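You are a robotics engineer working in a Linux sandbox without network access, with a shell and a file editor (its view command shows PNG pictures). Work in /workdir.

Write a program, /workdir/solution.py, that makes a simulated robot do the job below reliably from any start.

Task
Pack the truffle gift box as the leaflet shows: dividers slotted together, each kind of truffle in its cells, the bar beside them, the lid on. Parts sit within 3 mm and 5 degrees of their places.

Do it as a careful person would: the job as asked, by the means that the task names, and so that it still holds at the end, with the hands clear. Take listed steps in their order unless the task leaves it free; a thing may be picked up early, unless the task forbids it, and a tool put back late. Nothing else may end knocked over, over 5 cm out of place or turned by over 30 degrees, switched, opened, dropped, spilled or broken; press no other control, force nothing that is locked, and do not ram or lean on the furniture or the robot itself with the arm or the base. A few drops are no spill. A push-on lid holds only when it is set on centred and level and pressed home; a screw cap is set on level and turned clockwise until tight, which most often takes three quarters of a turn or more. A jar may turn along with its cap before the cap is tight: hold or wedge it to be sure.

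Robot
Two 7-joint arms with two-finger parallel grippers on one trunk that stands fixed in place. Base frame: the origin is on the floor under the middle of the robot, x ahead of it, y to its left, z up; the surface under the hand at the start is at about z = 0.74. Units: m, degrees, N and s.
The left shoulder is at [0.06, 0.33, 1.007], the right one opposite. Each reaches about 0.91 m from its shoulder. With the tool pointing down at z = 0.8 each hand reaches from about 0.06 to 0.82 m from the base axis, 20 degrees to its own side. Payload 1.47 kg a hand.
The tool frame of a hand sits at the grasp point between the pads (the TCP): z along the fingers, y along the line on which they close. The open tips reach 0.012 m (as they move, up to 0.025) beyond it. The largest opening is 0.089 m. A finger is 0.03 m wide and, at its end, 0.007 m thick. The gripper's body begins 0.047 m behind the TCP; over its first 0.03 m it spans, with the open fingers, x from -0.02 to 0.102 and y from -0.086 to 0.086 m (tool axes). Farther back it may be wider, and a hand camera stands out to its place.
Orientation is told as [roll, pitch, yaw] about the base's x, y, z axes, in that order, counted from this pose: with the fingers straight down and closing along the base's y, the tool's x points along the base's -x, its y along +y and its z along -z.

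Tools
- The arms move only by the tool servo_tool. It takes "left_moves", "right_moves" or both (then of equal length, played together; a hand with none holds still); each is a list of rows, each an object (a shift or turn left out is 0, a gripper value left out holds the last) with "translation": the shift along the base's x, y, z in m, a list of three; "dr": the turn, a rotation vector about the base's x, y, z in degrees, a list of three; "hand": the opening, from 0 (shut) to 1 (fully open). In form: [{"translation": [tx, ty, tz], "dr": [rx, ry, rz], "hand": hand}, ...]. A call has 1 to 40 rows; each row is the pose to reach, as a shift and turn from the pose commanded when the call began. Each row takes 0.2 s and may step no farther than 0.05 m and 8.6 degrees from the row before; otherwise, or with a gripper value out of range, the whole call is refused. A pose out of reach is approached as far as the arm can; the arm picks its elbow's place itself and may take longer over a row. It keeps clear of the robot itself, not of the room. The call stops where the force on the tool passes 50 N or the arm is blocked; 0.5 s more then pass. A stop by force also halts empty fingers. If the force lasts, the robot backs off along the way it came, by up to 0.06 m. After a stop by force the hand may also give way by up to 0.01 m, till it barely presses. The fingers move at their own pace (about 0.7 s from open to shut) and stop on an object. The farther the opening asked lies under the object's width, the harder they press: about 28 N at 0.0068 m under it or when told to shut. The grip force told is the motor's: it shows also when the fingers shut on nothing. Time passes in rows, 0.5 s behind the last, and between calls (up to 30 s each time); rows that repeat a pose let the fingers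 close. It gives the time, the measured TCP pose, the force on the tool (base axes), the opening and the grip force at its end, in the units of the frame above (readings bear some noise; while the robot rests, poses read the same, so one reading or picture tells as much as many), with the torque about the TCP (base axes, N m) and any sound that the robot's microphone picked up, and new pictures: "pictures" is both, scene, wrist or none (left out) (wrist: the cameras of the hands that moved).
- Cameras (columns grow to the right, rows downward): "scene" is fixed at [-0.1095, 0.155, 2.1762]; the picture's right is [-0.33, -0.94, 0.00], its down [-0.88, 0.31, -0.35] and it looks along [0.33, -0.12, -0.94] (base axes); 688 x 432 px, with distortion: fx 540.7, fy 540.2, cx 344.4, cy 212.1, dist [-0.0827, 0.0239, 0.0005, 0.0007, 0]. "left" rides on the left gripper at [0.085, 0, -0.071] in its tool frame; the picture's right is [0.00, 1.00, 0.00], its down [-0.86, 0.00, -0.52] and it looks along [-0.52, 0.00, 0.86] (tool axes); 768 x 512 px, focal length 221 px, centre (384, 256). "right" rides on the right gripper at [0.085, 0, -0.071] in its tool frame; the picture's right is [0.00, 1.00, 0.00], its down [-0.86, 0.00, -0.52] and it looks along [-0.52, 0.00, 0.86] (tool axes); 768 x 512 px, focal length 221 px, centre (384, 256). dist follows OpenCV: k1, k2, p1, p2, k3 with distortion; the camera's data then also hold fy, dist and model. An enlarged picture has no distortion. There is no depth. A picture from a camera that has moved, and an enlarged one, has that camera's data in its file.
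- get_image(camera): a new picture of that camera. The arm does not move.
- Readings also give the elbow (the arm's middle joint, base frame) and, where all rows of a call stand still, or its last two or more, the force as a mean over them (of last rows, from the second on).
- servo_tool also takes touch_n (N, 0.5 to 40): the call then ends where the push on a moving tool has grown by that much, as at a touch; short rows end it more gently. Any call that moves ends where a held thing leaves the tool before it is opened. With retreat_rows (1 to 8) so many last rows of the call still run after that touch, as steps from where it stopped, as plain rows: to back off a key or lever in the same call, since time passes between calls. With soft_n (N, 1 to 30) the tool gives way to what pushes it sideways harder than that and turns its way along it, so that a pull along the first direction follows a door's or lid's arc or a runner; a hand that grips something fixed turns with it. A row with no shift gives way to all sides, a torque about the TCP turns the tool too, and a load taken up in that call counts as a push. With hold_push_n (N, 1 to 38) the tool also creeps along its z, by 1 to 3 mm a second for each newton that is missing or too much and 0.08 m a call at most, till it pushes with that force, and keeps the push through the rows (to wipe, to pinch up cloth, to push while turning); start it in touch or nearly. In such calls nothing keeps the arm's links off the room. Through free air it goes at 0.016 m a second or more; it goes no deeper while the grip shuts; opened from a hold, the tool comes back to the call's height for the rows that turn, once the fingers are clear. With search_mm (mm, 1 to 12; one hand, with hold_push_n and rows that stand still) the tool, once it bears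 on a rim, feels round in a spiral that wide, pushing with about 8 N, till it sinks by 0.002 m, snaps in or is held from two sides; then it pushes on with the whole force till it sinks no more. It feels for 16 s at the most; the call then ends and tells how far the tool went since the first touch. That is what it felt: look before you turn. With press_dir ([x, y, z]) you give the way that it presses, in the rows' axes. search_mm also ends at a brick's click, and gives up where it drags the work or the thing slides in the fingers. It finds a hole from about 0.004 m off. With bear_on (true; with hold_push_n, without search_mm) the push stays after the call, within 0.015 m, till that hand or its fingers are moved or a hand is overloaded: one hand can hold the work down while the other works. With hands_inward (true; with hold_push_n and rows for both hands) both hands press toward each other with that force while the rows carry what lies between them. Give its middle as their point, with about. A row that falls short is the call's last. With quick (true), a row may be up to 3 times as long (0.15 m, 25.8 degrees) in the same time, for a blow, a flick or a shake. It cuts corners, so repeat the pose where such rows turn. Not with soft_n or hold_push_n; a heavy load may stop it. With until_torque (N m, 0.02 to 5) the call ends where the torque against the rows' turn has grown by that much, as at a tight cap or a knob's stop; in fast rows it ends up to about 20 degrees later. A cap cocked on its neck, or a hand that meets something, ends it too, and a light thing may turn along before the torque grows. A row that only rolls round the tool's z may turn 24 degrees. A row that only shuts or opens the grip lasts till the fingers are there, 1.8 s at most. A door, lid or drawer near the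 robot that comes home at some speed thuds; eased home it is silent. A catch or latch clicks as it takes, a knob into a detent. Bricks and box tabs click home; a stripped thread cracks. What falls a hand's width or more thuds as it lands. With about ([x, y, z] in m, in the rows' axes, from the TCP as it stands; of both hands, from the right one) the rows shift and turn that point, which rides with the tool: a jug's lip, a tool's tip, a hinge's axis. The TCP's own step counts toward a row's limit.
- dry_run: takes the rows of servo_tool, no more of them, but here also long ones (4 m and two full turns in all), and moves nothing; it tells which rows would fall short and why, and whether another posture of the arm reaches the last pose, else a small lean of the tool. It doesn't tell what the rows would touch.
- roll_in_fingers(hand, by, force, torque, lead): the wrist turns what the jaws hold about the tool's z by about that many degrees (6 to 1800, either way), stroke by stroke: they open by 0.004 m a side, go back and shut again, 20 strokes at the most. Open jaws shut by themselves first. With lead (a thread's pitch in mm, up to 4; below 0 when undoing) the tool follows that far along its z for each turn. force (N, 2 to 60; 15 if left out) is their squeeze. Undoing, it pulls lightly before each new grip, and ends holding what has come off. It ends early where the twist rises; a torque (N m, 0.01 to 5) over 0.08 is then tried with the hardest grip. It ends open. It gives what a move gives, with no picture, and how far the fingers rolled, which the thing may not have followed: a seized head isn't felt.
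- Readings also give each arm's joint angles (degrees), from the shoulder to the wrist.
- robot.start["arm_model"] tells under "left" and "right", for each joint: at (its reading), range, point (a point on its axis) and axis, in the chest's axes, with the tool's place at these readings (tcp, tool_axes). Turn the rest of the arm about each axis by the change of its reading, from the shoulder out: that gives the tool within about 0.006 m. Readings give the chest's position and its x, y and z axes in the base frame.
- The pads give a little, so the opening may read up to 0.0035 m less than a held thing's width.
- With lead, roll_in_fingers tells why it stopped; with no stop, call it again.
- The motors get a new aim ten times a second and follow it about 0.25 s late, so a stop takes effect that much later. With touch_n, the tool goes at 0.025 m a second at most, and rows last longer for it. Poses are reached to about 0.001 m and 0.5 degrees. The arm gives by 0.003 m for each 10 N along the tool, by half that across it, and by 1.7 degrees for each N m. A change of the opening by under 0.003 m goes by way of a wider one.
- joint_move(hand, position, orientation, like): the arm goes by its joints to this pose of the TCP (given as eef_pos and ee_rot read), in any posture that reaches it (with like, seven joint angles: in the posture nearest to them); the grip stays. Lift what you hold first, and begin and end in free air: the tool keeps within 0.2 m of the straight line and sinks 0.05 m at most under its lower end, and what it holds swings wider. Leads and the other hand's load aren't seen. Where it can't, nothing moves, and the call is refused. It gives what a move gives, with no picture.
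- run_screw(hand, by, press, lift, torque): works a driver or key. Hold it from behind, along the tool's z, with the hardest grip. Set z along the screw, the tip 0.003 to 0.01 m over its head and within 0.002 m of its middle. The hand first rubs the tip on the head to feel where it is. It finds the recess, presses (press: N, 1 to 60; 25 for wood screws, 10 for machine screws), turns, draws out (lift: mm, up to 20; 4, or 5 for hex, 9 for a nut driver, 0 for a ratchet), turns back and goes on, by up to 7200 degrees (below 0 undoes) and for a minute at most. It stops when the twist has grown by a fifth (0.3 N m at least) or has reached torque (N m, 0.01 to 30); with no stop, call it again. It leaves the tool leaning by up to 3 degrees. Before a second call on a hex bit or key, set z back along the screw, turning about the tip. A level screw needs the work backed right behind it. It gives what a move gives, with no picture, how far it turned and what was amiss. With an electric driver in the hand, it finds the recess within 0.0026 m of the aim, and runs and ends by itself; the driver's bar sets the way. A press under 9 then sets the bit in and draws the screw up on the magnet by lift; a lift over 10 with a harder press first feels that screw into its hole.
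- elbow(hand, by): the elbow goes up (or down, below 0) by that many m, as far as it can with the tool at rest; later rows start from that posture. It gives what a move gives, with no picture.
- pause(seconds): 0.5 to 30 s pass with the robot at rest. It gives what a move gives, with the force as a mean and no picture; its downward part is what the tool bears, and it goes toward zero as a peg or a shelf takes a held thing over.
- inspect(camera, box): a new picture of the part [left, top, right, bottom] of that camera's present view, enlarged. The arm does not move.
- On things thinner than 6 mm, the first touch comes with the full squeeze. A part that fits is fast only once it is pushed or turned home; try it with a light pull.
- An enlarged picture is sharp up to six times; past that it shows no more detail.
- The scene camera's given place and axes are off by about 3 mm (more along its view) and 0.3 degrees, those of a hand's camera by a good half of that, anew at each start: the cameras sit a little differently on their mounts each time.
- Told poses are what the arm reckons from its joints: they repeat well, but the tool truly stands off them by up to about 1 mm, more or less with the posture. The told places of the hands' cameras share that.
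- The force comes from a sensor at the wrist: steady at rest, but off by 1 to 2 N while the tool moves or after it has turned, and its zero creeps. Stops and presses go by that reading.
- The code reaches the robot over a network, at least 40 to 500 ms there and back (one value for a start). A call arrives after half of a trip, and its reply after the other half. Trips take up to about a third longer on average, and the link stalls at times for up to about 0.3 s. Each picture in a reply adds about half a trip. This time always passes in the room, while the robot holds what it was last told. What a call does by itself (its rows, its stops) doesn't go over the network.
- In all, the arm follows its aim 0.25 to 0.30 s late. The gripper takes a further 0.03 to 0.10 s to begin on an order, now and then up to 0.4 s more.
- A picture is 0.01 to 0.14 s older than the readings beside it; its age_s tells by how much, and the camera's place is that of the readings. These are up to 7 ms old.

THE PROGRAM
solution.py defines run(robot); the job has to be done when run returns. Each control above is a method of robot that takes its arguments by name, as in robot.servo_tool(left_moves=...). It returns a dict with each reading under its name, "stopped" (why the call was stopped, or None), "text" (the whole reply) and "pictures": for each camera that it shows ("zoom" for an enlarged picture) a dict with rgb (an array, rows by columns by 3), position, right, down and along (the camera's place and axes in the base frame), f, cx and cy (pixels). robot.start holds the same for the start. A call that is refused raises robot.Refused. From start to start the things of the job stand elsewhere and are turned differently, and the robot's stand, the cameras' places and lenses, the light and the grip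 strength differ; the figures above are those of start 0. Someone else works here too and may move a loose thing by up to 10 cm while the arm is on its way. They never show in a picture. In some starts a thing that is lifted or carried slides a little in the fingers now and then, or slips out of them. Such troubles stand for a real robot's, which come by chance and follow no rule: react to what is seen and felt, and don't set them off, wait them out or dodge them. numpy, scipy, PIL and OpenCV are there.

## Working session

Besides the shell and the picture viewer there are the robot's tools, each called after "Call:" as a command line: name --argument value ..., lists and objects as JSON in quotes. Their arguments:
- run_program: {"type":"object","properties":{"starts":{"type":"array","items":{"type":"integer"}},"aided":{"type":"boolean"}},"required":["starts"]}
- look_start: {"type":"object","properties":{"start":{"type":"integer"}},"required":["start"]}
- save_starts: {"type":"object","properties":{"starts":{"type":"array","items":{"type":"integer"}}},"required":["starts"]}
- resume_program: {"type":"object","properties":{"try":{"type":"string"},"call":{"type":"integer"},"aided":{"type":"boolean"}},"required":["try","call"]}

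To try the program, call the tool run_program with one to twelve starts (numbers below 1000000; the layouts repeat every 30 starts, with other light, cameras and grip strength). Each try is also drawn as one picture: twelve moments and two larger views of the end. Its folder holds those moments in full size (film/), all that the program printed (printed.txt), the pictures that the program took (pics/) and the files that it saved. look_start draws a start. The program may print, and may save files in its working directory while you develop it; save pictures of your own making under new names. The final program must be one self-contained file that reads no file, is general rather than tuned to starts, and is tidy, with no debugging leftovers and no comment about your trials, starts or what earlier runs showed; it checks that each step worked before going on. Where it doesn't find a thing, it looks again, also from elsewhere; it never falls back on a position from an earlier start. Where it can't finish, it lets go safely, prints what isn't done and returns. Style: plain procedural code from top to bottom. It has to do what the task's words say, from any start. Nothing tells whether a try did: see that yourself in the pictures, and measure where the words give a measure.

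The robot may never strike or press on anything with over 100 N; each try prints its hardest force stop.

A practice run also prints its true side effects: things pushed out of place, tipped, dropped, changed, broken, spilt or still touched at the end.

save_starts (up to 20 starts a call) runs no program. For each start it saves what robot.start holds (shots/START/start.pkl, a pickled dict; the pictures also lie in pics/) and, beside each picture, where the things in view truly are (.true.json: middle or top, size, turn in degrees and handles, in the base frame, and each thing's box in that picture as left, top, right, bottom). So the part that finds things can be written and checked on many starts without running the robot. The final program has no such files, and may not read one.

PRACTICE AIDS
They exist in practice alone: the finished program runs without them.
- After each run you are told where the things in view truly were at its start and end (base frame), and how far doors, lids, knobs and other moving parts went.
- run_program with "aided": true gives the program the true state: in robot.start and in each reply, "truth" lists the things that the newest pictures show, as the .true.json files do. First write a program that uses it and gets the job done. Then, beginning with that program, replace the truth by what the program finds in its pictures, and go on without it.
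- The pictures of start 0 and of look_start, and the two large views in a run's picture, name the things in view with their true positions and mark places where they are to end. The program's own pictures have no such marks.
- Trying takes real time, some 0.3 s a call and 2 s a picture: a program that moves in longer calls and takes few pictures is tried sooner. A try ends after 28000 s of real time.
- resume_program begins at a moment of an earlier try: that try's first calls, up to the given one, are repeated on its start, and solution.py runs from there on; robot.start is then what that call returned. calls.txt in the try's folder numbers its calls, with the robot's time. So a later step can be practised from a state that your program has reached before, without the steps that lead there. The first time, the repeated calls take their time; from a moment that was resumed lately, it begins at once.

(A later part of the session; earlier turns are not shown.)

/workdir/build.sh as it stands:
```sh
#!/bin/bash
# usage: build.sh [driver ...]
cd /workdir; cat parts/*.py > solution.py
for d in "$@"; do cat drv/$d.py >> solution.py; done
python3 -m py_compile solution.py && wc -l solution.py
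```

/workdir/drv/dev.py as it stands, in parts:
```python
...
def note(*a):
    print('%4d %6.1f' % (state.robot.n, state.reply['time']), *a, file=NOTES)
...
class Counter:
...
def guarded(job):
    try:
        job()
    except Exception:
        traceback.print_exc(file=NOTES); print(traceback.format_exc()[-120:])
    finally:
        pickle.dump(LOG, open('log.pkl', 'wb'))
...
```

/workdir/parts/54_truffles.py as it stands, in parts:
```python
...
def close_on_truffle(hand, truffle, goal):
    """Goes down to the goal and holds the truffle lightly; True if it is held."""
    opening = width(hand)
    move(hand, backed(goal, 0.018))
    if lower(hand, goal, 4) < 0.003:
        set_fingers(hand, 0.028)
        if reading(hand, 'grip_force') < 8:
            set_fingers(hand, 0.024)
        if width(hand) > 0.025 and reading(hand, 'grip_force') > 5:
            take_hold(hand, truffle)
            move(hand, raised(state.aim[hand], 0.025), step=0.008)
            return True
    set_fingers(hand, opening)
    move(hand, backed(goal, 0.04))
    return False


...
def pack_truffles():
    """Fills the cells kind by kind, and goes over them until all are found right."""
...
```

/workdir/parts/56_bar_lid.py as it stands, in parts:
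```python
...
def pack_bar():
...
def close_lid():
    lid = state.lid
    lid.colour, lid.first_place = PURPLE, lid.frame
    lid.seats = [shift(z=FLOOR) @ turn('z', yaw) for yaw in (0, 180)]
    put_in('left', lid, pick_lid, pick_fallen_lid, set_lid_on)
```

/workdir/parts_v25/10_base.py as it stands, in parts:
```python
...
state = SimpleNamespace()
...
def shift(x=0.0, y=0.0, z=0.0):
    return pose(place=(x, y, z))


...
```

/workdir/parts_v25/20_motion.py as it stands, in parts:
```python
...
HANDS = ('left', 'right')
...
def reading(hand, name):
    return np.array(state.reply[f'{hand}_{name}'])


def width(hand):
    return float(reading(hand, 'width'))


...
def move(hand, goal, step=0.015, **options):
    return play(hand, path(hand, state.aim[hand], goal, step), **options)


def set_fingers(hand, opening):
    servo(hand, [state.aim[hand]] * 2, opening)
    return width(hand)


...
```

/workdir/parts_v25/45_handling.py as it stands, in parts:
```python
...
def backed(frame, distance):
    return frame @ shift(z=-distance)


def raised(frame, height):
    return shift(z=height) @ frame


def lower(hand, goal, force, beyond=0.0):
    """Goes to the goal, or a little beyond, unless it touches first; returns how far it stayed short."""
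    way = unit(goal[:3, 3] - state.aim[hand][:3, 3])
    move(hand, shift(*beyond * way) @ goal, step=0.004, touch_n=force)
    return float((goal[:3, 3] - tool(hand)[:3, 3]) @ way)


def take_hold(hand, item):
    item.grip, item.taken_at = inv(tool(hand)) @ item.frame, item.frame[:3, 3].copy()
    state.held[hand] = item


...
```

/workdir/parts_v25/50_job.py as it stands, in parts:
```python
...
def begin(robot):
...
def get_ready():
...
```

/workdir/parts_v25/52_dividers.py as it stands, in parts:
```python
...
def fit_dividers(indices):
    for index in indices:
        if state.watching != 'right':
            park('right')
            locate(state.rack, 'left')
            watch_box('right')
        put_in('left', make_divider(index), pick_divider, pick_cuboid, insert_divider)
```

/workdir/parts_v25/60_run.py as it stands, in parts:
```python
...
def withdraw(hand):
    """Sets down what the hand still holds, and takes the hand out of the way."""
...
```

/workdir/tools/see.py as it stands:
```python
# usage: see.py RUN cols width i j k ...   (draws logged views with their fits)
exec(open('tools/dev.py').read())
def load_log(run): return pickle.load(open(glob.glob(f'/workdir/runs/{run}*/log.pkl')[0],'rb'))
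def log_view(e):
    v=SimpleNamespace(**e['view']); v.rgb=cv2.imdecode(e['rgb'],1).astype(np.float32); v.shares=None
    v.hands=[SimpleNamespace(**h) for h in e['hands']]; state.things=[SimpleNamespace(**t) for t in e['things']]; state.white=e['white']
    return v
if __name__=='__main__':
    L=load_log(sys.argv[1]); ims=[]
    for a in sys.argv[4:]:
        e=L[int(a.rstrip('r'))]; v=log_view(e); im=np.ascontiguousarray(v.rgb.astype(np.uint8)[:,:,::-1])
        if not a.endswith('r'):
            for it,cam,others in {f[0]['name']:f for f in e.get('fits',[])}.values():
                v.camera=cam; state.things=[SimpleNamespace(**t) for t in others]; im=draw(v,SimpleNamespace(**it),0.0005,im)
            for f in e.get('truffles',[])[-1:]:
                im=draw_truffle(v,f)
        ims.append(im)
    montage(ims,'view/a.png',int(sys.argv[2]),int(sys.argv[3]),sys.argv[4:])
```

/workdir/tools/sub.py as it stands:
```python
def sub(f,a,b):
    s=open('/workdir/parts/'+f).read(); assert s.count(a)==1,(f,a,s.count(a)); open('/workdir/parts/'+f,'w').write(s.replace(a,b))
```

Call:
run_program --starts '[51,58,53,34,35,37,38,40]' --aided true

```text
start 51: the program ran to its end; ended at 1090 s after 747 calls; force stops 0; side effects: none; picture: runs/037_start51/film.png
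truly, at the start (base frame, m): gift box middle [0.554, 0.043, 0.753], turned -82.0 degrees; short card divider middle [0.691, 0.337, 0.755], turned -75.0 degrees; short card divider middle [0.723, 0.346, 0.755], turned -75.0 degrees; short card divider middle [0.755, 0.354, 0.755], turned -75.0 degrees; short card divider middle [0.786, 0.363, 0.755], turned -75.0 degrees; long card divider middle [0.819, 0.371, 0.755], turned -75.0 degrees; long card divider middle [0.85, 0.379, 0.755], turned -75.0 degrees; cocoa truffle middle [0.48, -0.151, 0.762], turned 48.0 degrees; cocoa truffle middle [0.554, -0.188, 0.762], turned 105.0 degrees; cocoa truffle middle [0.605, -0.175, 0.762], turned -90.0 degrees; coconut truffle middle [0.444, -0.235, 0.762], turned 92.0 degrees; coconut truffle middle [0.541, -0.239, 0.762], turned -90.0 degrees; coconut truffle middle [0.654, -0.244, 0.759], turned 10.0 degrees; pistachio truffle middle [0.469, -0.324, 0.762], turned 96.0 degrees; pistachio truffle middle [0.524, -0.352, 0.762], turned -46.0 degrees; pistachio truffle middle [0.606, -0.303, 0.762], turned -90.0 degrees
truly, at the end (base frame, m): gift box middle [0.56, 0.039, 0.753], turned -82.0 degrees; short card divider middle [0.551, 0.105, 0.755], turned -172.0 degrees; short card divider middle [0.558, 0.056, 0.755], turned -172.0 degrees; short card divider middle [0.565, 0.008, 0.755], turned -172.0 degrees; short card divider middle [0.572, -0.041, 0.755], turned -172.0 degrees; long card divider middle [0.582, 0.055, 0.755], turned -82.0 degrees; long card divider middle [0.534, 0.047, 0.755], turned -82.0 degrees; cocoa truffle middle [0.512, 0.026, 0.761], turned 81.0 degrees; cocoa truffle middle [0.596, 0.136, 0.761], turned 137.0 degrees; cocoa truffle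 middle [0.555, 0.081, 0.761], turned -44.0 degrees; coconut truffle middle [0.52, -0.024, 0.761], turned 98.0 degrees; coconut truffle middle [0.603, 0.088, 0.761], turned -62.0 degrees; coconut truffle middle [0.56, 0.032, 0.761], turned 23.0 degrees; pistachio truffle middle [0.498, 0.122, 0.761], turned 113.0 degrees; pistachio truffle middle [0.609, 0.039, 0.761], turned -36.0 degrees; pistachio truffle middle [0.568, -0.017, 0.761], turned -72.0 degrees
The box is packed and closed.

start 58: the program ran to its end; ended at 1011 s after 681 calls; force stops 0; side effects: none; picture: runs/037_start58/film.png
truly, at the start (base frame, m): gift box middle [0.452, 0.053, 0.753], turned -99.0 degrees; short card divider middle [0.578, 0.392, 0.755], turned -80.0 degrees; short card divider middle [0.61, 0.398, 0.755], turned -80.0 degrees; short card divider middle [0.643, 0.404, 0.755], turned -80.0 degrees; short card divider middle [0.675, 0.409, 0.755], turned -80.0 degrees; long card divider middle [0.708, 0.414, 0.755], turned -80.0 degrees; long card divider middle [0.74, 0.42, 0.755], turned -80.0 degrees; cocoa truffle middle [0.356, -0.121, 0.762], turned -88.0 degrees; cocoa truffle middle [0.447, -0.147, 0.762], turned -89.0 degrees; cocoa truffle middle [0.544, -0.15, 0.762], turned -143.0 degrees; coconut truffle middle [0.339, -0.219, 0.76], turned 7.0 degrees; coconut truffle middle [0.449, -0.211, 0.762], turned -89.0 degrees; coconut truffle middle [0.513, -0.21, 0.762], turned -89.0 degrees; pistachio truffle middle [0.386, -0.276, 0.762], turned -89.0 degrees; pistachio truffle middle [0.44, -0.322, 0.762], turned -75.0 degrees; pistachio truffle middle [0.524, -0.274, 0.762], turned 126.0 degrees
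truly, at the end (base frame, m): gift box middle [0.455, 0.052, 0.753], turned -98.0 degrees; short card divider middle [0.464, 0.118, 0.755], turned 172.0 degrees; short card divider middle [0.458, 0.069, 0.755], turned 172.0 degrees; short card divider middle [0.451, 0.021, 0.755], turned 172.0 degrees; short card divider middle [0.444, -0.028, 0.755], turned 172.0 degrees; long card divider middle [0.481, 0.06, 0.755], turned -98.0 degrees; long card divider middle [0.433, 0.067, 0.755], turned -98.0 degrees; cocoa truffle middle [0.46, 0.093, 0.761], turned -84.0 degrees; cocoa truffle middle [0.517, 0.135, 0.761], turned 6.0 degrees; cocoa truffle middle [0.405, 0.052, 0.761], turned -143.0 degrees; coconut truffle middle [0.454, 0.045, 0.761], turned 6.0 degrees; coconut truffle middle [0.509, 0.086, 0.761], turned -86.0 degrees; coconut truffle middle [0.398, 0.003, 0.761], turned -55.0 degrees; pistachio truffle middle [0.503, 0.038, 0.761], turned -75.0 degrees; pistachio truffle middle [0.447, -0.003, 0.761], turned -47.0 degrees; pistachio truffle middle [0.42, 0.149, 0.761], turned 141.0 degrees
The box is packed and closed.

start 53: the program ran to its end; ended at 1380 s after 782 calls; force stops 0; side effects: none; picture: runs/037_start53/film.png
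truly, at the start (base frame, m): gift box middle [0.398, 0.123, 0.753], turned -87.0 degrees; short card divider middle [0.495, 0.47, 0.755], turned -88.0 degrees; short card divider middle [0.528, 0.472, 0.755], turned -88.0 degrees; short card divider middle [0.561, 0.473, 0.755], turned -88.0 degrees; short card divider middle [0.594, 0.474, 0.755], turned -88.0 degrees; long card divider middle [0.627, 0.475, 0.755], turned -88.0 degrees; long card divider middle [0.66, 0.477, 0.755], turned -88.0 degrees; cocoa truffle middle [0.35, -0.078, 0.762], turned -91.0 degrees; cocoa truffle middle [0.414, -0.063, 0.762], turned 113.0 degrees; cocoa truffle middle [0.496, -0.068, 0.762], turned 65.0 degrees; coconut truffle middle [0.278, -0.078, 0.756], turned 106.0 degrees; coconut truffle middle [0.412, -0.143, 0.762], turned -91.0 degrees; coconut truffle middle [0.535, -0.164, 0.756], turned 123.0 degrees; pistachio truffle middle [0.355, -0.244, 0.762], turned -90.0 degrees; pistachio truffle middle [0.411, -0.207, 0.762], turned -91.0 degrees; pistachio truffle middle [0.49, -0.237, 0.762], turned -18.0 degrees
truly, at the end (base frame, m): gift box middle [0.399, 0.121, 0.753], turned -86.0 degrees; short card divider middle [0.395, 0.187, 0.755], turned -176.0 degrees; short card divider middle [0.399, 0.138, 0.755], turned -176.0 degrees; short card divider middle [0.402, 0.09, 0.755], turned -176.0 degrees; short card divider middle [0.405, 0.041, 0.755], turned -176.0 degrees; long card divider middle [0.424, 0.135, 0.755], turned -86.0 degrees; long card divider middle [0.375, 0.131, 0.755], turned -86.0 degrees; cocoa truffle middle [0.396, 0.163, 0.761], turned -73.0 degrees; cocoa truffle middle [0.442, 0.216, 0.761], turned 129.0 degrees; cocoa truffle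 middle [0.351, 0.109, 0.761], turned 94.0 degrees; coconut truffle middle [0.354, 0.061, 0.761], turned -150.0 degrees; coconut truffle middle [0.446, 0.167, 0.761], turned -73.0 degrees; coconut truffle middle [0.4, 0.113, 0.761], turned -170.0 degrees; pistachio truffle middle [0.344, 0.208, 0.761], turned -76.0 degrees; pistachio truffle middle [0.448, 0.117, 0.761], turned -73.0 degrees; pistachio truffle middle [0.403, 0.064, 0.761], turned -5.0 degrees
The divider slipped out of the fingers.
The divider slipped out of the fingers.
The box is packed and closed.

start 34: the program ran to its end; ended at 1418 s after 935 calls; force stops 0; side effects: none; picture: runs/037_start34/film.png
truly, at the start (base frame, m): gift box middle [0.431, 0.003, 0.753], turned -86.0 degrees; short card divider middle [0.544, 0.358, 0.755], turned -81.0 degrees; short card divider middle [0.577, 0.363, 0.755], turned -81.0 degrees; short card divider middle [0.61, 0.368, 0.755], turned -81.0 degrees; short card divider middle [0.642, 0.373, 0.755], turned -81.0 degrees; long card divider middle [0.675, 0.377, 0.755], turned -81.0 degrees; long card divider middle [0.708, 0.382, 0.755], turned -81.0 degrees; cocoa truffle middle [0.336, -0.194, 0.762], turned -125.0 degrees; cocoa truffle middle [0.434, -0.168, 0.762], turned 90.0 degrees; cocoa truffle middle [0.484, -0.183, 0.762], turned -92.0 degrees; coconut truffle middle [0.282, -0.278, 0.756], turned 129.0 degrees; coconut truffle middle [0.418, -0.245, 0.762], turned -92.0 degrees; coconut truffle middle [0.48, -0.235, 0.762], turned 36.0 degrees; pistachio truffle middle [0.295, -0.341, 0.756], turned -80.0 degrees; pistachio truffle middle [0.416, -0.309, 0.762], turned -92.0 degrees; pistachio truffle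 middle [0.484, -0.351, 0.762], turned -136.0 degrees
truly, at the end (base frame, m): gift box middle [0.432, 0.0, 0.753], turned -85.0 degrees; short card divider middle [0.426, 0.066, 0.755], turned -175.0 degrees; short card divider middle [0.43, 0.017, 0.755], turned -175.0 degrees; short card divider middle [0.435, -0.032, 0.755], turned -175.0 degrees; short card divider middle [0.439, -0.081, 0.755], turned -175.0 degrees; long card divider middle [0.455, 0.013, 0.755], turned -85.0 degrees; long card divider middle [0.407, 0.01, 0.755], turned -85.0 degrees; cocoa truffle middle [0.385, -0.011, 0.761], turned -102.0 degrees; cocoa truffle middle [0.428, 0.042, 0.761], turned 110.0 degrees; cocoa truffle middle [0.473, 0.093, 0.761], turned -70.0 degrees; coconut truffle middle [0.477, 0.045, 0.761], turned -127.0 degrees; coconut truffle middle [0.388, -0.061, 0.761], turned -55.0 degrees; coconut truffle middle [0.432, -0.009, 0.761], turned 89.0 degrees; pistachio truffle middle [0.375, 0.087, 0.761], turned -37.0 degrees; pistachio truffle middle [0.481, -0.002, 0.761], turned -64.0 degrees; pistachio truffle middle [0.436, -0.056, 0.761], turned -93.0 degrees
The box is packed and closed.

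start 35: the program ran to its end; ended at 1325 s after 739 calls; force stops 0; side effects: none; picture: runs/037_start35/film.png
truly, at the start (base frame, m): gift box middle [0.391, 0.03, 0.753], turned 77.0 degrees; short card divider middle [0.522, 0.312, 0.755], turned -77.0 degrees; short card divider middle [0.554, 0.319, 0.755], turned -77.0 degrees; short card divider middle [0.587, 0.327, 0.755], turned -77.0 degrees; short card divider middle [0.619, 0.334, 0.755], turned -77.0 degrees; long card divider middle [0.651, 0.34, 0.755], turned -77.0 degrees; long card divider middle [0.683, 0.348, 0.755], turned -77.0 degrees; cocoa truffle middle [0.321, -0.155, 0.756], turned 6.0 degrees; cocoa truffle middle [0.398, -0.207, 0.762], turned -87.0 degrees; cocoa truffle middle [0.462, -0.204, 0.762], turned -87.0 degrees; coconut truffle middle [0.284, -0.229, 0.756], turned 106.0 degrees; coconut truffle middle [0.402, -0.271, 0.762], turned -87.0 degrees; coconut truffle middle [0.496, -0.274, 0.762], turned 53.0 degrees; pistachio truffle middle [0.342, -0.339, 0.762], turned -87.0 degrees; pistachio truffle middle [0.442, -0.33, 0.762], turned -18.0 degrees; pistachio truffle middle [0.575, -0.237, 0.756], turned 19.0 degrees
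truly, at the end (base frame, m): gift box middle [0.393, 0.028, 0.753], turned 77.0 degrees; short card divider middle [0.378, -0.037, 0.755], turned 167.0 degrees; short card divider middle [0.389, 0.01, 0.755], turned 167.0 degrees; short card divider middle [0.401, 0.058, 0.755], turned 167.0 degrees; short card divider middle [0.412, 0.106, 0.755], turned 167.0 degrees; long card divider middle [0.367, 0.021, 0.755], turned 77.0 degrees; long card divider middle [0.415, 0.01, 0.755], turned 77.0 degrees; cocoa truffle middle [0.384, -0.013, 0.761], turned -18.0 degrees; cocoa truffle middle [0.325, -0.05, 0.761], turned -89.0 degrees; cocoa truffle middle [0.442, 0.023, 0.761], turned -89.0 degrees; coconut truffle middle [0.454, 0.071, 0.761], turned -148.0 degrees; coconut truffle middle [0.336, -0.001, 0.761], turned 32.0 degrees; coconut truffle middle [0.395, 0.035, 0.761], turned 55.0 degrees; pistachio truffle middle [0.405, 0.083, 0.761], turned 2.0 degrees; pistachio truffle middle [0.348, 0.046, 0.761], turned 121.0 degrees; pistachio truffle middle [0.421, -0.071, 0.761], turned 20.0 degrees
The box is packed and closed.

start 37: the program ran to its end; ended at 946 s after 668 calls; force stops 0; side effects: none; picture: runs/037_start37/film.png
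truly, at the start (base frame, m): gift box middle [0.525, 0.092, 0.753], turned -95.0 degrees; short card divider middle [0.68, 0.399, 0.755], turned -94.0 degrees; short card divider middle [0.713, 0.397, 0.755], turned -94.0 degrees; short card divider middle [0.746, 0.395, 0.755], turned -94.0 degrees; short card divider middle [0.779, 0.393, 0.755], turned -94.0 degrees; long card divider middle [0.812, 0.39, 0.755], turned -94.0 degrees; long card divider middle [0.845, 0.388, 0.755], turned -94.0 degrees; cocoa truffle middle [0.424, -0.165, 0.756], turned -83.0 degrees; cocoa truffle middle [0.538, -0.125, 0.762], turned 89.0 degrees; cocoa truffle middle [0.619, -0.139, 0.762], turned -90.0 degrees; coconut truffle middle [0.506, -0.19, 0.762], turned 103.0 degrees; coconut truffle middle [0.555, -0.203, 0.762], turned -90.0 degrees; coconut truffle middle [0.653, -0.2, 0.762], turned 139.0 degrees; pistachio truffle middle [0.464, -0.275, 0.762], turned -130.0 degrees; pistachio truffle middle [0.551, -0.276, 0.762], turned -160.0 degrees; pistachio truffle middle [0.711, -0.301, 0.756], turned 97.0 degrees
truly, at the end (base frame, m): gift box middle [0.528, 0.094, 0.753], turned -95.0 degrees; short card divider middle [0.533, 0.16, 0.755], turned 175.0 degrees; short card divider middle [0.529, 0.111, 0.755], turned 175.0 degrees; short card divider middle [0.525, 0.062, 0.755], turned 175.0 degrees; short card divider middle [0.52, 0.014, 0.755], turned 175.0 degrees; long card divider middle [0.553, 0.103, 0.755], turned -95.0 degrees; long card divider middle [0.505, 0.108, 0.755], turned -95.0 degrees; cocoa truffle middle [0.478, 0.091, 0.761], turned -51.0 degrees; cocoa truffle middle [0.531, 0.135, 0.761], turned 121.0 degrees; cocoa truffle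 middle [0.585, 0.181, 0.761], turned -58.0 degrees; coconut truffle middle [0.528, 0.088, 0.761], turned 129.0 degrees; coconut truffle middle [0.581, 0.131, 0.761], turned -58.0 degrees; coconut truffle middle [0.474, 0.042, 0.761], turned -162.0 degrees; pistachio truffle middle [0.523, 0.038, 0.761], turned -102.0 degrees; pistachio truffle middle [0.576, 0.083, 0.761], turned -131.0 degrees; pistachio truffle middle [0.488, 0.189, 0.761], turned 160.0 degrees
The box is packed and closed.

start 38: the program ran to its end; ended at 1060 s after 687 calls; force stops 0; side effects: none; picture: runs/037_start38/film.png
truly, at the start (base frame, m): gift box middle [0.46, 0.193, 0.753], turned -80.0 degrees; short card divider middle [0.587, 0.564, 0.755], turned -101.0 degrees; short card divider middle [0.619, 0.558, 0.755], turned -101.0 degrees; short card divider middle [0.651, 0.551, 0.755], turned -101.0 degrees; short card divider middle [0.684, 0.545, 0.755], turned -101.0 degrees; long card divider middle [0.716, 0.537, 0.755], turned -101.0 degrees; long card divider middle [0.748, 0.531, 0.755], turned -101.0 degrees; cocoa truffle middle [0.363, 0.004, 0.762], turned -122.0 degrees; cocoa truffle middle [0.431, -0.03, 0.762], turned -88.0 degrees; cocoa truffle middle [0.521, -0.006, 0.762], turned -102.0 degrees; coconut truffle middle [0.344, -0.073, 0.762], turned -169.0 degrees; coconut truffle middle [0.434, -0.094, 0.762], turned -88.0 degrees; coconut truffle middle [0.557, -0.09, 0.756], turned 92.0 degrees; pistachio truffle middle [0.343, -0.132, 0.762], turned -10.0 degrees; pistachio truffle middle [0.389, -0.153, 0.762], turned 1.0 degrees; pistachio truffle middle [0.5, -0.155, 0.762], turned -88.0 degrees
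truly, at the end (base frame, m): gift box middle [0.461, 0.192, 0.753], turned -81.0 degrees; short card divider middle [0.451, 0.257, 0.755], turned 9.0 degrees; short card divider middle [0.459, 0.209, 0.755], turned -171.0 degrees; short card divider middle [0.467, 0.161, 0.755], turned -171.0 degrees; short card divider middle [0.475, 0.112, 0.755], turned -170.0 degrees; long card divider middle [0.484, 0.208, 0.755], turned -81.0 degrees; long card divider middle [0.436, 0.199, 0.755], turned -80.0 degrees; cocoa truffle middle [0.454, 0.233, 0.761], turned -95.0 degrees; cocoa truffle middle [0.495, 0.289, 0.761], turned -59.0 degrees; cocoa truffle middle [0.414, 0.177, 0.761], turned -40.0 degrees; coconut truffle middle [0.462, 0.185, 0.761], turned -139.0 degrees; coconut truffle middle [0.504, 0.241, 0.761], turned -42.0 degrees; coconut truffle middle [0.423, 0.129, 0.761], turned 144.0 degrees; pistachio truffle middle [0.398, 0.274, 0.761], turned 34.0 degrees; pistachio truffle middle [0.512, 0.192, 0.761], turned 49.0 degrees; pistachio truffle middle [0.471, 0.136, 0.761], turned -41.0 degrees
The box is packed and closed.

start 40: the program ran to its end; ended at 1006 s after 696 calls; force stops 0; side effects: none; picture: runs/037_start40/film.png
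truly, at the start (base frame, m): gift box middle [0.402, 0.019, 0.753], turned -109.0 degrees; short card divider middle [0.494, 0.372, 0.755], turned -92.0 degrees; short card divider middle [0.527, 0.371, 0.755], turned -92.0 degrees; short card divider middle [0.56, 0.37, 0.755], turned -92.0 degrees; short card divider middle [0.593, 0.369, 0.755], turned -92.0 degrees; long card divider middle [0.625, 0.367, 0.755], turned -92.0 degrees; long card divider middle [0.658, 0.365, 0.755], turned -92.0 degrees; cocoa truffle middle [0.282, -0.172, 0.756], turned -122.0 degrees; cocoa truffle middle [0.4, -0.179, 0.762], turned -142.0 degrees; cocoa truffle middle [0.472, -0.211, 0.762], turned -90.0 degrees; coconut truffle middle [0.344, -0.275, 0.762], turned -90.0 degrees; coconut truffle middle [0.408, -0.275, 0.762], turned -90.0 degrees; coconut truffle middle [0.472, -0.275, 0.762], turned -90.0 degrees; pistachio truffle middle [0.282, -0.274, 0.756], turned -177.0 degrees; pistachio truffle middle [0.422, -0.353, 0.762], turned -72.0 degrees; pistachio truffle middle [0.55, -0.348, 0.756], turned -169.0 degrees
truly, at the end (base frame, m): gift box middle [0.403, 0.019, 0.753], turned -108.0 degrees; short card divider middle [0.425, 0.082, 0.755], turned 162.0 degrees; short card divider middle [0.409, 0.036, 0.755], turned 162.0 degrees; short card divider middle [0.394, -0.011, 0.755], turned 162.0 degrees; short card divider middle [0.379, -0.058, 0.755], turned 162.0 degrees; long card divider middle [0.431, 0.023, 0.755], turned -108.0 degrees; long card divider middle [0.385, 0.038, 0.755], turned -108.0 degrees; cocoa truffle middle [0.355, 0.028, 0.761], turned -107.0 degrees; cocoa truffle middle [0.417, 0.058, 0.761], turned -143.0 degrees;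 cocoa truffle middle [0.479, 0.09, 0.761], turned -64.0 degrees; coconut truffle middle [0.402, 0.012, 0.761], turned -93.0 degrees; coconut truffle middle [0.464, 0.043, 0.761], turned -74.0 degrees; coconut truffle middle [0.34, -0.018, 0.761], turned -74.0 degrees; pistachio truffle middle [0.386, -0.034, 0.761], turned -179.0 degrees; pistachio truffle middle [0.449, -0.002, 0.761], turned -62.0 degrees; pistachio truffle middle [0.386, 0.121, 0.761], turned -19.0 degrees
The box is packed and closed.
```

```bash
cd /workdir; cp -r parts parts_v26; python3 tools/leaf.py 037 | cut -c1-200; python3 tools/offsets.py 037; for r in runs/037_*; do echo $r; grep '!!' $r/notes.txt | grep -v 'SHORT.*-\?[345]\.[0-9] |' | cut -c1-110; done
```

```text
037_start34 still 994 []
037_start35 still 851 []
037_start37 still 706 []
037_start38 still 1461 []
037_start40 still 518 []
037_start51 still 1060 [(8, [275.0, 111.0], [-21.5, 13.9])]
037_start53 still 895 []
037_start58 still 940 []
037_start34  dividers 1.7 truffles [2.1 2.  1.2 1.2 1.  0.9 0.7 0.7 0.3] [] []
037_start35  dividers 1.1 truffles [1.7 1.2 1.1 1.  0.8 0.6 0.5 0.4 0.3] [] []
037_start37  dividers 1.4 truffles [1.2 1.1 0.8 0.7 0.7 0.7 0.6 0.3 0.2] [] [4]
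037_start38  dividers 1.8 truffles [1.9 1.6 1.2 1.1 0.9 0.5 0.3 0.2 0.2] [] []
037_start40  dividers 1.5 truffles [1.9 1.5 1.4 1.3 1.3 1.2 1.1 0.8 0.5] [] []
037_start51  dividers 0.9 truffles [1.1 1.  1.  0.8 0.7 0.6 0.5 0.5 0.5] [] [1]
037_start53  dividers 1.5 truffles [1.7 1.2 1.1 1.1 0.9 0.8 0.5 0.5 0.2] [] []
037_start58  dividers 1.0 truffles [1.1 1.1 1.  1.  0.8 0.6 0.6 0.6 0.1] [] []
{'name': 'gift box', 'centre': [0.455, 0.052, 0.753], 'size': [0.246, 0.162, 0.027], 'yaw': -98.0, 'tilt': 0, 'foot_top_z': [0.74, 0.767]} {'name': 'cocoa truffle', 'centre': [0.517, 0.135, 0.761], 'size': [0.033, 0.033, 0.033], 'yaw': 6.0, 'tilt': 0, 'foot_top_z': [0.745, 0.778]}
runs/037_start34
 198  318.9 !!   STOP stopped in row 4 (right hand): the held thing left the tool;
 199  321.5 !! DROPPED truffle (483.1 -183.3 767.3 | -0.0 0.0 -0.0)
 199  321.5 !! > seek_missing truffle
 231  370.0 !!   STOP stopped in row 3 (right hand): the held thing left the tool;
 232  372.5 !! DROPPED truffle (432.2 -168.6 766.5 | -0.1 0.2 -0.1)
 232  372.5 !! > seek_missing truffle
 264  428.9 !!   STOP stopped in row 4 (right hand): the held thing left the tool;
 265  431.4 !! DROPPED truffle (334.5 -194.7 767.6 | -0.0 -0.0 0.0)
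 265  431.4 !! > seek_missing truffle
 386  605.4 !! > seek_missing truffle
 406  633.3 !!   STOP stopped in row 5 (right hand): the held thing left the tool;
 407  636.5 !! DROPPED truffle (478.9 -234.4 776.2 | 0.0 -0.0 -0.0)
 407  636.5 !! > seek_missing truffle
 471  741.5 !!   STOP stopped in row 4 (right hand): the held thing left the tool;
 472  744.0 !! DROPPED truffle (369.6 -172.3 767.4 | 0.0 0.2 0.1)
 472  744.0 !! > seek_missing truffle
 500  794.6 !! > stand_up right truffle
 519  823.1 !! > stand_up right truffle
 748 1130.4 !!   STOP stopped in row 17 (right hand): the held thing left the tool
 749 1135.5 !! DROPPED truffle (323.8 -206.4 794.6 | 0.0 0.0 53.8)
 749 1135.5 !! > seek_missing truffle
runs/037_start35
 284  546.4 !! > seek_missing truffle
 309  595.1 !! > stand_up right truffle
runs/037_start37
runs/037_start38
 346  549.9 !! > stand_up right truffle
 477  724.6 !! > seek_missing truffle
runs/037_start40
 426  623.8 !! > stand_up right truffle
 445  649.9 !! > stand_up right truffle
runs/037_start51
 350  501.4 !!   STOP stopped in row 4 (right hand): the held thing left the tool;
 351  504.0 !! DROPPED truffle (444.1 -234.9 769.9 | -0.0 0.0 -0.0)
 351  504.0 !! > seek_missing truffle
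 509  726.8 !! > seek_missing truffle
runs/037_start53
 148  269.9 !! DROPPED divider (629.2 476.2 759.7 | -0.1 0.1 -87.1)
 148  269.9 !! > find_fallen left divider j [-2, 33, -13, 99, 9, 49, -106]
 174  326.4 !!   STOP stopped in row 6 (left hand): the held thing left the tool; 
 175  330.0 !! DROPPED divider (628.4 474.5 762.4 | -0.4 0.3 -87.2)
 175  330.0 !! > find_fallen left divider j [-11, 34, -7, 96, 5, 51, 73]
 314  588.7 !! DROPPED truffle (495.3 -69.1 775.5 | 0.1 -0.0 0.0)
 314  588.7 !! > seek_missing truffle
 395  728.1 !! > stand_up right truffle
 497  895.0 !! > seek_missing truffle
 649 1154.3 !!   STOP stopped in row 12 (right hand): the held thing left the tool
 650 1159.3 !!   SHORT right (1.3 3.8 -0.3 | 0.0 0.0 0.5) ["right joints allow a turn about the tool's z of: [
 650 1159.3 !! DROPPED truffle (381.1 -239.6 794.5 | 0.3 -0.2 7.3)
 650 1159.3 !! > seek_missing truffle
runs/037_start58
```

```bash
cd /workdir; cat tools/offsets.py; awk '$1>=185 && $1<=300' runs/037_start34/notes.txt | cut -c1-140
```

```text
# usage: offsets.py RUNPREFIX ...  (true offsets in the box frame at the last picture of aided runs)
exec(open('tools/see.py').read().split("if __name__")[0])
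for run in sorted(r for p in sys.argv[1:] for r in glob.glob(f'runs/{p}*')):
    L=load_log(run[5:]); T=[e['truth'] for e in L if e['truth']][-1]
    box=[t for t in T if t['name']=='gift box'][0]
    D=[np.array(t['centre']) for t in T if t['name'].startswith('short')]
    yaw=box['yaw']
    if len(D)==4:
        a=heading(np.linalg.svd(np.array(D)[:,:2]-np.mean(D,0)[:2])[2][0]); yaw=yaw+wrap(a-yaw,180)
    F=inv(shift(*box['centre'][:2],TABLE)@turn('z',yaw))
    dv=[];tr=[];rest=[]
    for t in T:
        p=apply(F,t['centre'])
        if 'short' in t['name']: dv.append(min(norm(p-[x,0,0.015]) for x in SHORT_PLACES))
        elif 'long' in t['name']: dv.append(min(norm(p-[LONG_MIDDLE,y,0.015]) for y in LONG_PLACES))
        elif 'truffle' in t['name']:
            k=[k for k,n in KINDS.items() if n in t['name']][0]
            tr.append(min(norm(p-[COLUMNS[PATTERN[r].index(k)],ROWS[r],0.021]) for r in range(3)))
        elif t is not box: rest.append((t['name'],p))
    print(run[5:].ljust(12),'dividers',np.round(1000*max(dv),1),'truffles',np.round(1000*np.sort(tr)[::-1],1),rest, [t.get('tilt') for t in T if t.get('tilt')])
print(T[0],T[8])
 187  304.0     take_posture -> True [ -12.  -27.   -2.  118.   -1.   89. -104.]
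 190  307.9   truffle [50, 51] cocoa 0.70 [ 483.9 -182.4  763.3] [-2.1 -0.4  3.3] tilt 2
 192  310.9     approach -> (0.0 0.0 25.9 | 179.3 -15.5 0.0)
 193  310.9   truffle [52] cocoa 0.67 [ 483.1 -182.9  763.2] [-0.8 -0.5 -0.1] tilt 4
 193  310.9   truffle [52, 50, 51] cocoa 0.67 [ 483.8 -182.5  763.5] [-0.1 -0.1  0.2] tilt 4
 195  315.7     lower -> 0.0003 F [-0.1 -0.1  0. ] w 0.04 0.1
 196  317.7     set_fingers -> 0.0301 F [-0.4 -0.2  2.7] w 0.0301 5.6
 197  318.9     set_fingers -> 0.0280 F [-0.1  0.1  4. ] w 0.028 13.4
 198  318.9 !!   STOP stopped in row 4 (right hand): the held thing left the tool;
 199  321.5     set_fingers -> 0.0347 F [0.1 0.  0.1] w 0.0347 0.1
 199  321.5 !! DROPPED truffle (483.1 -183.3 767.3 | -0.0 0.0 -0.0)
 199  321.5 !! > seek_missing truffle
 208  330.6   fit box [55] 0.93 (0.6 -1.1 0.0 | -0.2 -0.0 0.2)
 208  330.6   truffle [55] cocoa -0.67 [473.5 113.8 763.4] [ 3.  19.2  0. ] tilt 5
 208  330.6     look_into right (0, 0) None
 211  336.8     take_posture -> True [ -14.  -27.   -1.  118.   -0.   90. -106.]
 217  348.8     take_posture -> True [ -13.  -27.   -2.  118.   -1.   90. -105.]
 220  352.5   truffle [56, 57] cocoa 0.69 [ 432.8 -168.1  763.2] [-2.2  1.9  3.2] tilt 4
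 223  358.3     take_posture -> True [ -14.  -27.   -1.  118.   -0.   90. -105.]
 225  362.3     approach -> (0.0 0.0 25.9 | 179.4 -15.2 0.0)
 226  362.3   truffle [58] cocoa 0.67 [ 432.  -168.3  763.1] [-0.9 -0.2 -0.1] tilt 1
 226  362.3   truffle [58, 56, 57] cocoa 0.66 [ 432.8 -168.1  763.5] [-0.  -0.1  0.3] tilt 2
 228  367.4     lower -> 0.0003 F [0.  0.2 0.2] w 0.0397 0.0
 229  368.7     set_fingers -> 0.0296 F [0.1 0.  1.5] w 0.0296 4.4
 230  370.0     set_fingers -> 0.0285 F [-0.8 -0.6  3.8] w 0.0285 14.0
 231  370.0 !!   STOP stopped in row 3 (right hand): the held thing left the tool;
 232  372.5     set_fingers -> 0.0344 F [-0.3 -0.2  0. ] w 0.0344 0.0
 232  372.5 !! DROPPED truffle (432.2 -168.6 766.5 | -0.1 0.2 -0.1)
 232  372.5 !! > seek_missing truffle
 241  386.7   fit box [61] 0.75 (-0.2 1.1 -0.1 | 0.1 -0.0 -0.2)
 241  386.7   truffle [61] cocoa -0.66 [459.6  98.1 763.3] [-12.3   3.4  -0.1] tilt 158
 241  386.7     look_into right (0, 0) None
 244  394.8     take_posture -> True [ -14.  -27.   -1.  118.   -1.   89. -105.]
 250  407.7     take_posture -> True [ -14.  -27.   -2.  117.   -0.   90. -105.]
 253  411.3   truffle [62, 63] cocoa 0.72 [ 335.  -194.5  763.4] [-4.  -0.5  3.4] tilt 4
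 256  417.4     take_posture -> True [ -14.  -27.   -1.  118.   -1.   90. -105.]
 258  421.2     approach -> (0.0 0.0 25.9 | 179.3 -15.5 0.0)
 259  421.2   truffle [64] cocoa 0.67 [ 334.5 -194.8  763.3] [-0.5 -0.3 -0.1] tilt 5
 259  421.2   truffle [64, 62, 63] cocoa 0.68 [ 334.9 -194.5  763.5] [-0.1 -0.1  0.1] tilt 2
 261  426.3     lower -> 0.0006 F [-0.3  0.1  0.2] w 0.0397 0.0
 262  427.6     set_fingers -> 0.0296 F [-0.7 -0.2  3. ] w 0.0296 3.8
 263  428.9     set_fingers -> 0.0288 F [-1.1 -0.7  4. ] w 0.0288 15.2
 264  428.9 !!   STOP stopped in row 4 (right hand): the held thing left the tool;
 265  431.4     set_fingers -> 0.0381 F [0. 0. 0.] w 0.0381 0.0
 265  431.4 !! DROPPED truffle (334.5 -194.7 767.6 | -0.0 -0.0 0.0)
 265  431.4 !! > seek_missing truffle
 274  445.5   fit box [67] 0.71 (-0.2 0.1 -0.0 | -0.0 0.1 -0.1)
 274  445.5   truffle [67] cocoa -0.64 [464.7 102.7 763.1] [-7.3  7.8 -0.2] tilt 82
 274  445.5     look_into right (0, 0) None
 277  454.0     take_posture -> True [ -14.  -27.   -1.  118.   -0.   90. -105.]
 283  467.1     take_posture -> True [ -12.  -27.   -2.  117.   -1.   90. -104.]
 286  470.5   truffle [68, 69] cocoa 0.72 [ 483.  -182.9  763.3] [-0.  -0.9  3.3] tilt 2
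 288  473.6     approach -> (0.0 0.0 25.9 | 179.3 -15.6 0.0)
 289  473.6   truffle [70] cocoa 0.68 [ 482.7 -183.4  763.2] [-0.3 -0.5 -0.1] tilt 3
 289  473.6   truffle [70, 68, 69] cocoa 0.69 [ 483.  -183.1  763.3] [ 0.  -0.2  0. ] tilt 1
 291  478.8     lower -> -0.0000 F [-0.1 -0.2  0. ] w 0.04 0.1
 292  480.1     set_fingers -> 0.0301 F [ 0.2 -0.1  0.7] w 0.0301 4.2
 293  481.9     set_fingers -> 0.0291 F [-0.5 -0.3  2.8] w 0.0291 16.5
 294  483.6 > set_in_cell right (0,0)
 297  487.2   fit box [71] 0.90 (0.5 -0.5 -0.7 | -0.0 -0.0 0.1)
 299  491.5     lower -> -0.0001 F [-0.2  0.1 -0.2] w 0.028 13.6
 300  492.8     set_fingers -> 0.0352 F [ 0.1 -0.1  0. ] w 0.0352 0.1
```

```bash
cd /workdir; cat > tools/picks.py <<'E'
import re,glob,sys,numpy as np
rows=[]
for r in sorted(x for p in sys.argv[1:] for x in glob.glob(f'runs/{p}*/notes.txt')):
    L=open(r).read().split('\n')
    for i,l in enumerate(L):
        if 'approach -> (0.0 0.0 2' in l and i+7<len(L) and 'lower' in L[i+3] and 'truffle' in L[i+2]:
            z=float(re.findall(r'\[([^\]]*)\]',L[i+2])[1].split()[2])
            j=i+4; last=None
            while 'set_fingers' in L[j] and '!!' not in L[j] and 'DROPPED' not in L[j+1]: last=L[j]; j+=1
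            if not last: continue
            F=[float(x) for x in re.findall(r'F \[([^\]]*)\]',last)[0].split()]
            w,g=[float(x) for x in last.split(' w ')[1].split()]
            nxt=' '.join(L[j:j+3]); 
            lift='DROPPED' in nxt and 'set_in_cell' not in nxt
            carry='DROPPED' in ' '.join(L[j:j+6]) and not lift
            rows.append((z-(762.4 if z>759.5 else 756.3),F[2],w*1000,g,lift,carry))
R=np.array(rows,float); print(len(R),R[:,4].sum(),R[:,5].sum())
for k,name,edges in ((0,'dz',[-9,-1,-.5,0,.5,1,1.5,9]),(1,'Fz',[-9,-.5,.5,1,1.5,2,2.5,3,3.5,9]),(2,'w',[20,28,28.5,29,29.5,30,30.5,31,40]),(3,'grip',[0,8,10,12,14,16,18,40])):
    print(name)
    for a,b in zip(edges,edges[1:]):
        m=(R[:,k]>=a)&(R[:,k]<b); print('  ',a,b,m.sum(),'lift',int(R[m,4].sum()),'carry',int(R[m,5].sum()))
E
python3 tools/picks.py 030 031 032 033 037
```

```text
421 8.0 13.0
dz
   -9 -1 20 lift 0 carry 0
   -1 -0.5 49 lift 0 carry 1
   -0.5 0 134 lift 1 carry 5
   0 0.5 120 lift 0 carry 2
   0.5 1 40 lift 1 carry 2
   1 1.5 24 lift 6 carry 0
   1.5 9 33 lift 0 carry 3
Fz
   -9 -0.5 2 lift 0 carry 0
   -0.5 0.5 385 lift 3 carry 13
   0.5 1 14 lift 0 carry 0
   1 1.5 1 lift 0 carry 0
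   1.5 2 0 lift 0 carry 0
   2 2.5 4 lift 1 carry 0
   2.5 3 8 lift 0 carry 0
   3 3.5 2 lift 0 carry 0
   3.5 9 5 lift 4 carry 0
w
   20 28 1 lift 1 carry 0
   28 28.5 1 lift 1 carry 0
   28.5 29 2 lift 2 carry 0
   29 29.5 3 lift 0 carry 0
   29.5 30 1 lift 0 carry 0
   30 30.5 43 lift 1 carry 3
   30.5 31 108 lift 1 carry 2
   31 40 262 lift 2 carry 8
grip
   0 8 1 lift 0 carry 0
   8 10 113 lift 0 carry 4
   10 12 54 lift 1 carry 2
   12 14 41 lift 2 carry 2
   14 16 36 lift 2 carry 1
   16 18 52 lift 0 carry 1
   18 40 124 lift 3 carry 3
```

```bash
cd /workdir; python3 - <<'E'
exec(open('tools/sub.py').read())
sub('54_truffles.py','''    """Goes down to the goal and holds the truffle lightly; True if it is held."""
    opening = width(hand)
    move(hand, backed(goal, 0.018))
    if lower(hand, goal, 4) < 0.003:
        set_fingers(hand, 0.028)
        if reading(hand, 'grip_force') < 8:
            set_fingers(hand, 0.024)
        if width(hand) > 0.025 and reading(hand, 'grip_force') > 5:
            take_hold(hand, truffle)
            move(hand, raised(state.aim[hand], 0.025), step=0.008)
            return True
    set_fingers(hand, opening)
    move(hand, backed(goal, 0.04))
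''','''    """Holds the truffle lightly, further down if the fingers meet it above its widest part; True if it is held."""
    opening = width(hand)
    move(hand, backed(goal, 0.018))
    for deeper, least_width in ((0, 0.03), (0.0012, 0.0295), (0.0024, 0.025)):
        if lower(hand, backed(goal, -deeper), 4) > 0.003:
            break
        set_fingers(hand, 0.028)
        if reading(hand, 'grip_force') < 8:
            set_fingers(hand, 0.024)
        if width(hand) > least_width and reading(hand, 'grip_force') > 5:
            take_hold(hand, truffle)
            move(hand, raised(state.aim[hand], 0.025), step=0.008)
            return True
        set_fingers(hand, opening)
    move(hand, backed(goal, 0.04))
''')
E
grep -h -B3 -A6 'approach -> ' runs/03[0-37]_*/notes.txt | grep -A3 'truffle \[.*,.*,.*\]' | grep set_fingers | awk '{print $(NF-1)}' | sort -n | uniq -c | head -20; awk '$1>=376 && $1<=392' runs/037_start34/notes.txt | cut -c1-140;  awk '$1>=500 && $1<=512' runs/037_start51/notes.txt | cut -c1-140; grep -c take_posture runs/037*/notes.txt
```

```text
      1 0.0235
      1 0.0275
      1 0.0277
      1 0.028
      1 0.0285
      1 0.0288
      3 0.0291
      3 0.0296
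      2 0.0299
     11 0.03
      4 0.0301
      4 0.0302
      3 0.0303
     61 0.0304
     18 0.0305
     58 0.0307
     86 0.0308
     25 0.0309
     19 0.031
     25 0.0311
 377  595.3   truffle [88, 89] coconut 0.59 [ 417.4 -244.6  763.8] [-2.6  0.4  3.8] tilt 2
 379  598.3     approach -> (0.0 0.0 25.9 | 179.4 -15.2 0.0)
 380  598.3   truffle [90] coconut -0.82 [ 407.5 -241.8  763.8] [-10.    2.8   0. ] tilt 146
 386  605.4   truffle [91, 92] coconut -0.77 [ 423.4 -245.4  743.7] [  5.9  -0.8 -20.1] tilt 15
 386  605.4 !! > seek_missing truffle
 500  714.4   fit box [124] 0.93 (-0.1 -0.0 -0.1 | -0.2 0.1 -0.1)
 500  714.4   truffle [124] pistachio 0.75 [566.7 -17.1 763.1] [-0.9 -0.5  0. ] tilt 14
 500  714.4   truffle [124] pistachio 0.74 [566.6 -17.1 763.1] [-0.1  0.1  0. ] tilt 0
 500  714.4     look_into right (1, 3) pistachio [ 0.3 -1.   0.1] tilt 0
 500  714.4 > fill_cell (2,0)
 503  718.1   fit box [125] 0.98 (-0.2 -0.2 -0.2 | 0.1 -0.0 0.1)
 503  718.1   truffle [125] cocoa -0.67 [499.9 138.2 763. ] [ 1.9 16.1  0.1] tilt 3
 503  718.1     look_into right (2, 0) None
 509  726.8   truffle [126, 127] coconut -0.78 [ 476.1 -328.2  742.9] [  7.3  -3.9 -19.9] tilt 14
 509  726.8 !! > seek_missing truffle
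runs/037_start34/notes.txt:25
runs/037_start35/notes.txt:20
runs/037_start37/notes.txt:4
runs/037_start38/notes.txt:8
runs/037_start40/notes.txt:9
runs/037_start51/notes.txt:6
runs/037_start53/notes.txt:12
runs/037_start58/notes.txt:8
```

```bash
cd /workdir; cat > drv/e14.py <<'E'
def job(robot):
    begin(Counter(robot))
    get_ready()
    chance = np.random.default_rng(int(1e4 * robot.start['left_eef_pos'][0]))
    def draw(): return (chance.choice([chance.uniform(0, 1), chance.uniform(0.7, 1), 1]), *chance.uniform(-0.012, 0.012, 2) * chance.choice([0.1, 1]), chance.uniform(-8, 8) * chance.choice([0.1, 1]))
    fit_dividers(range(6))
    pack_truffles()
    DROPS[:] = [draw()]
    pack_bar()
    DROPS[:] = [draw()]
    if chance.uniform() < 0.25:
        note('FAKE box move'); state.box.checked_at = shift(0.01) @ state.box.checked_at
    close_lid()
    for hand in HANDS: withdraw(hand)
    print('all in')
def run(robot): guarded(lambda: job(robot))
E
./build.sh dev drop e14
```

```text
2083 solution.py
```

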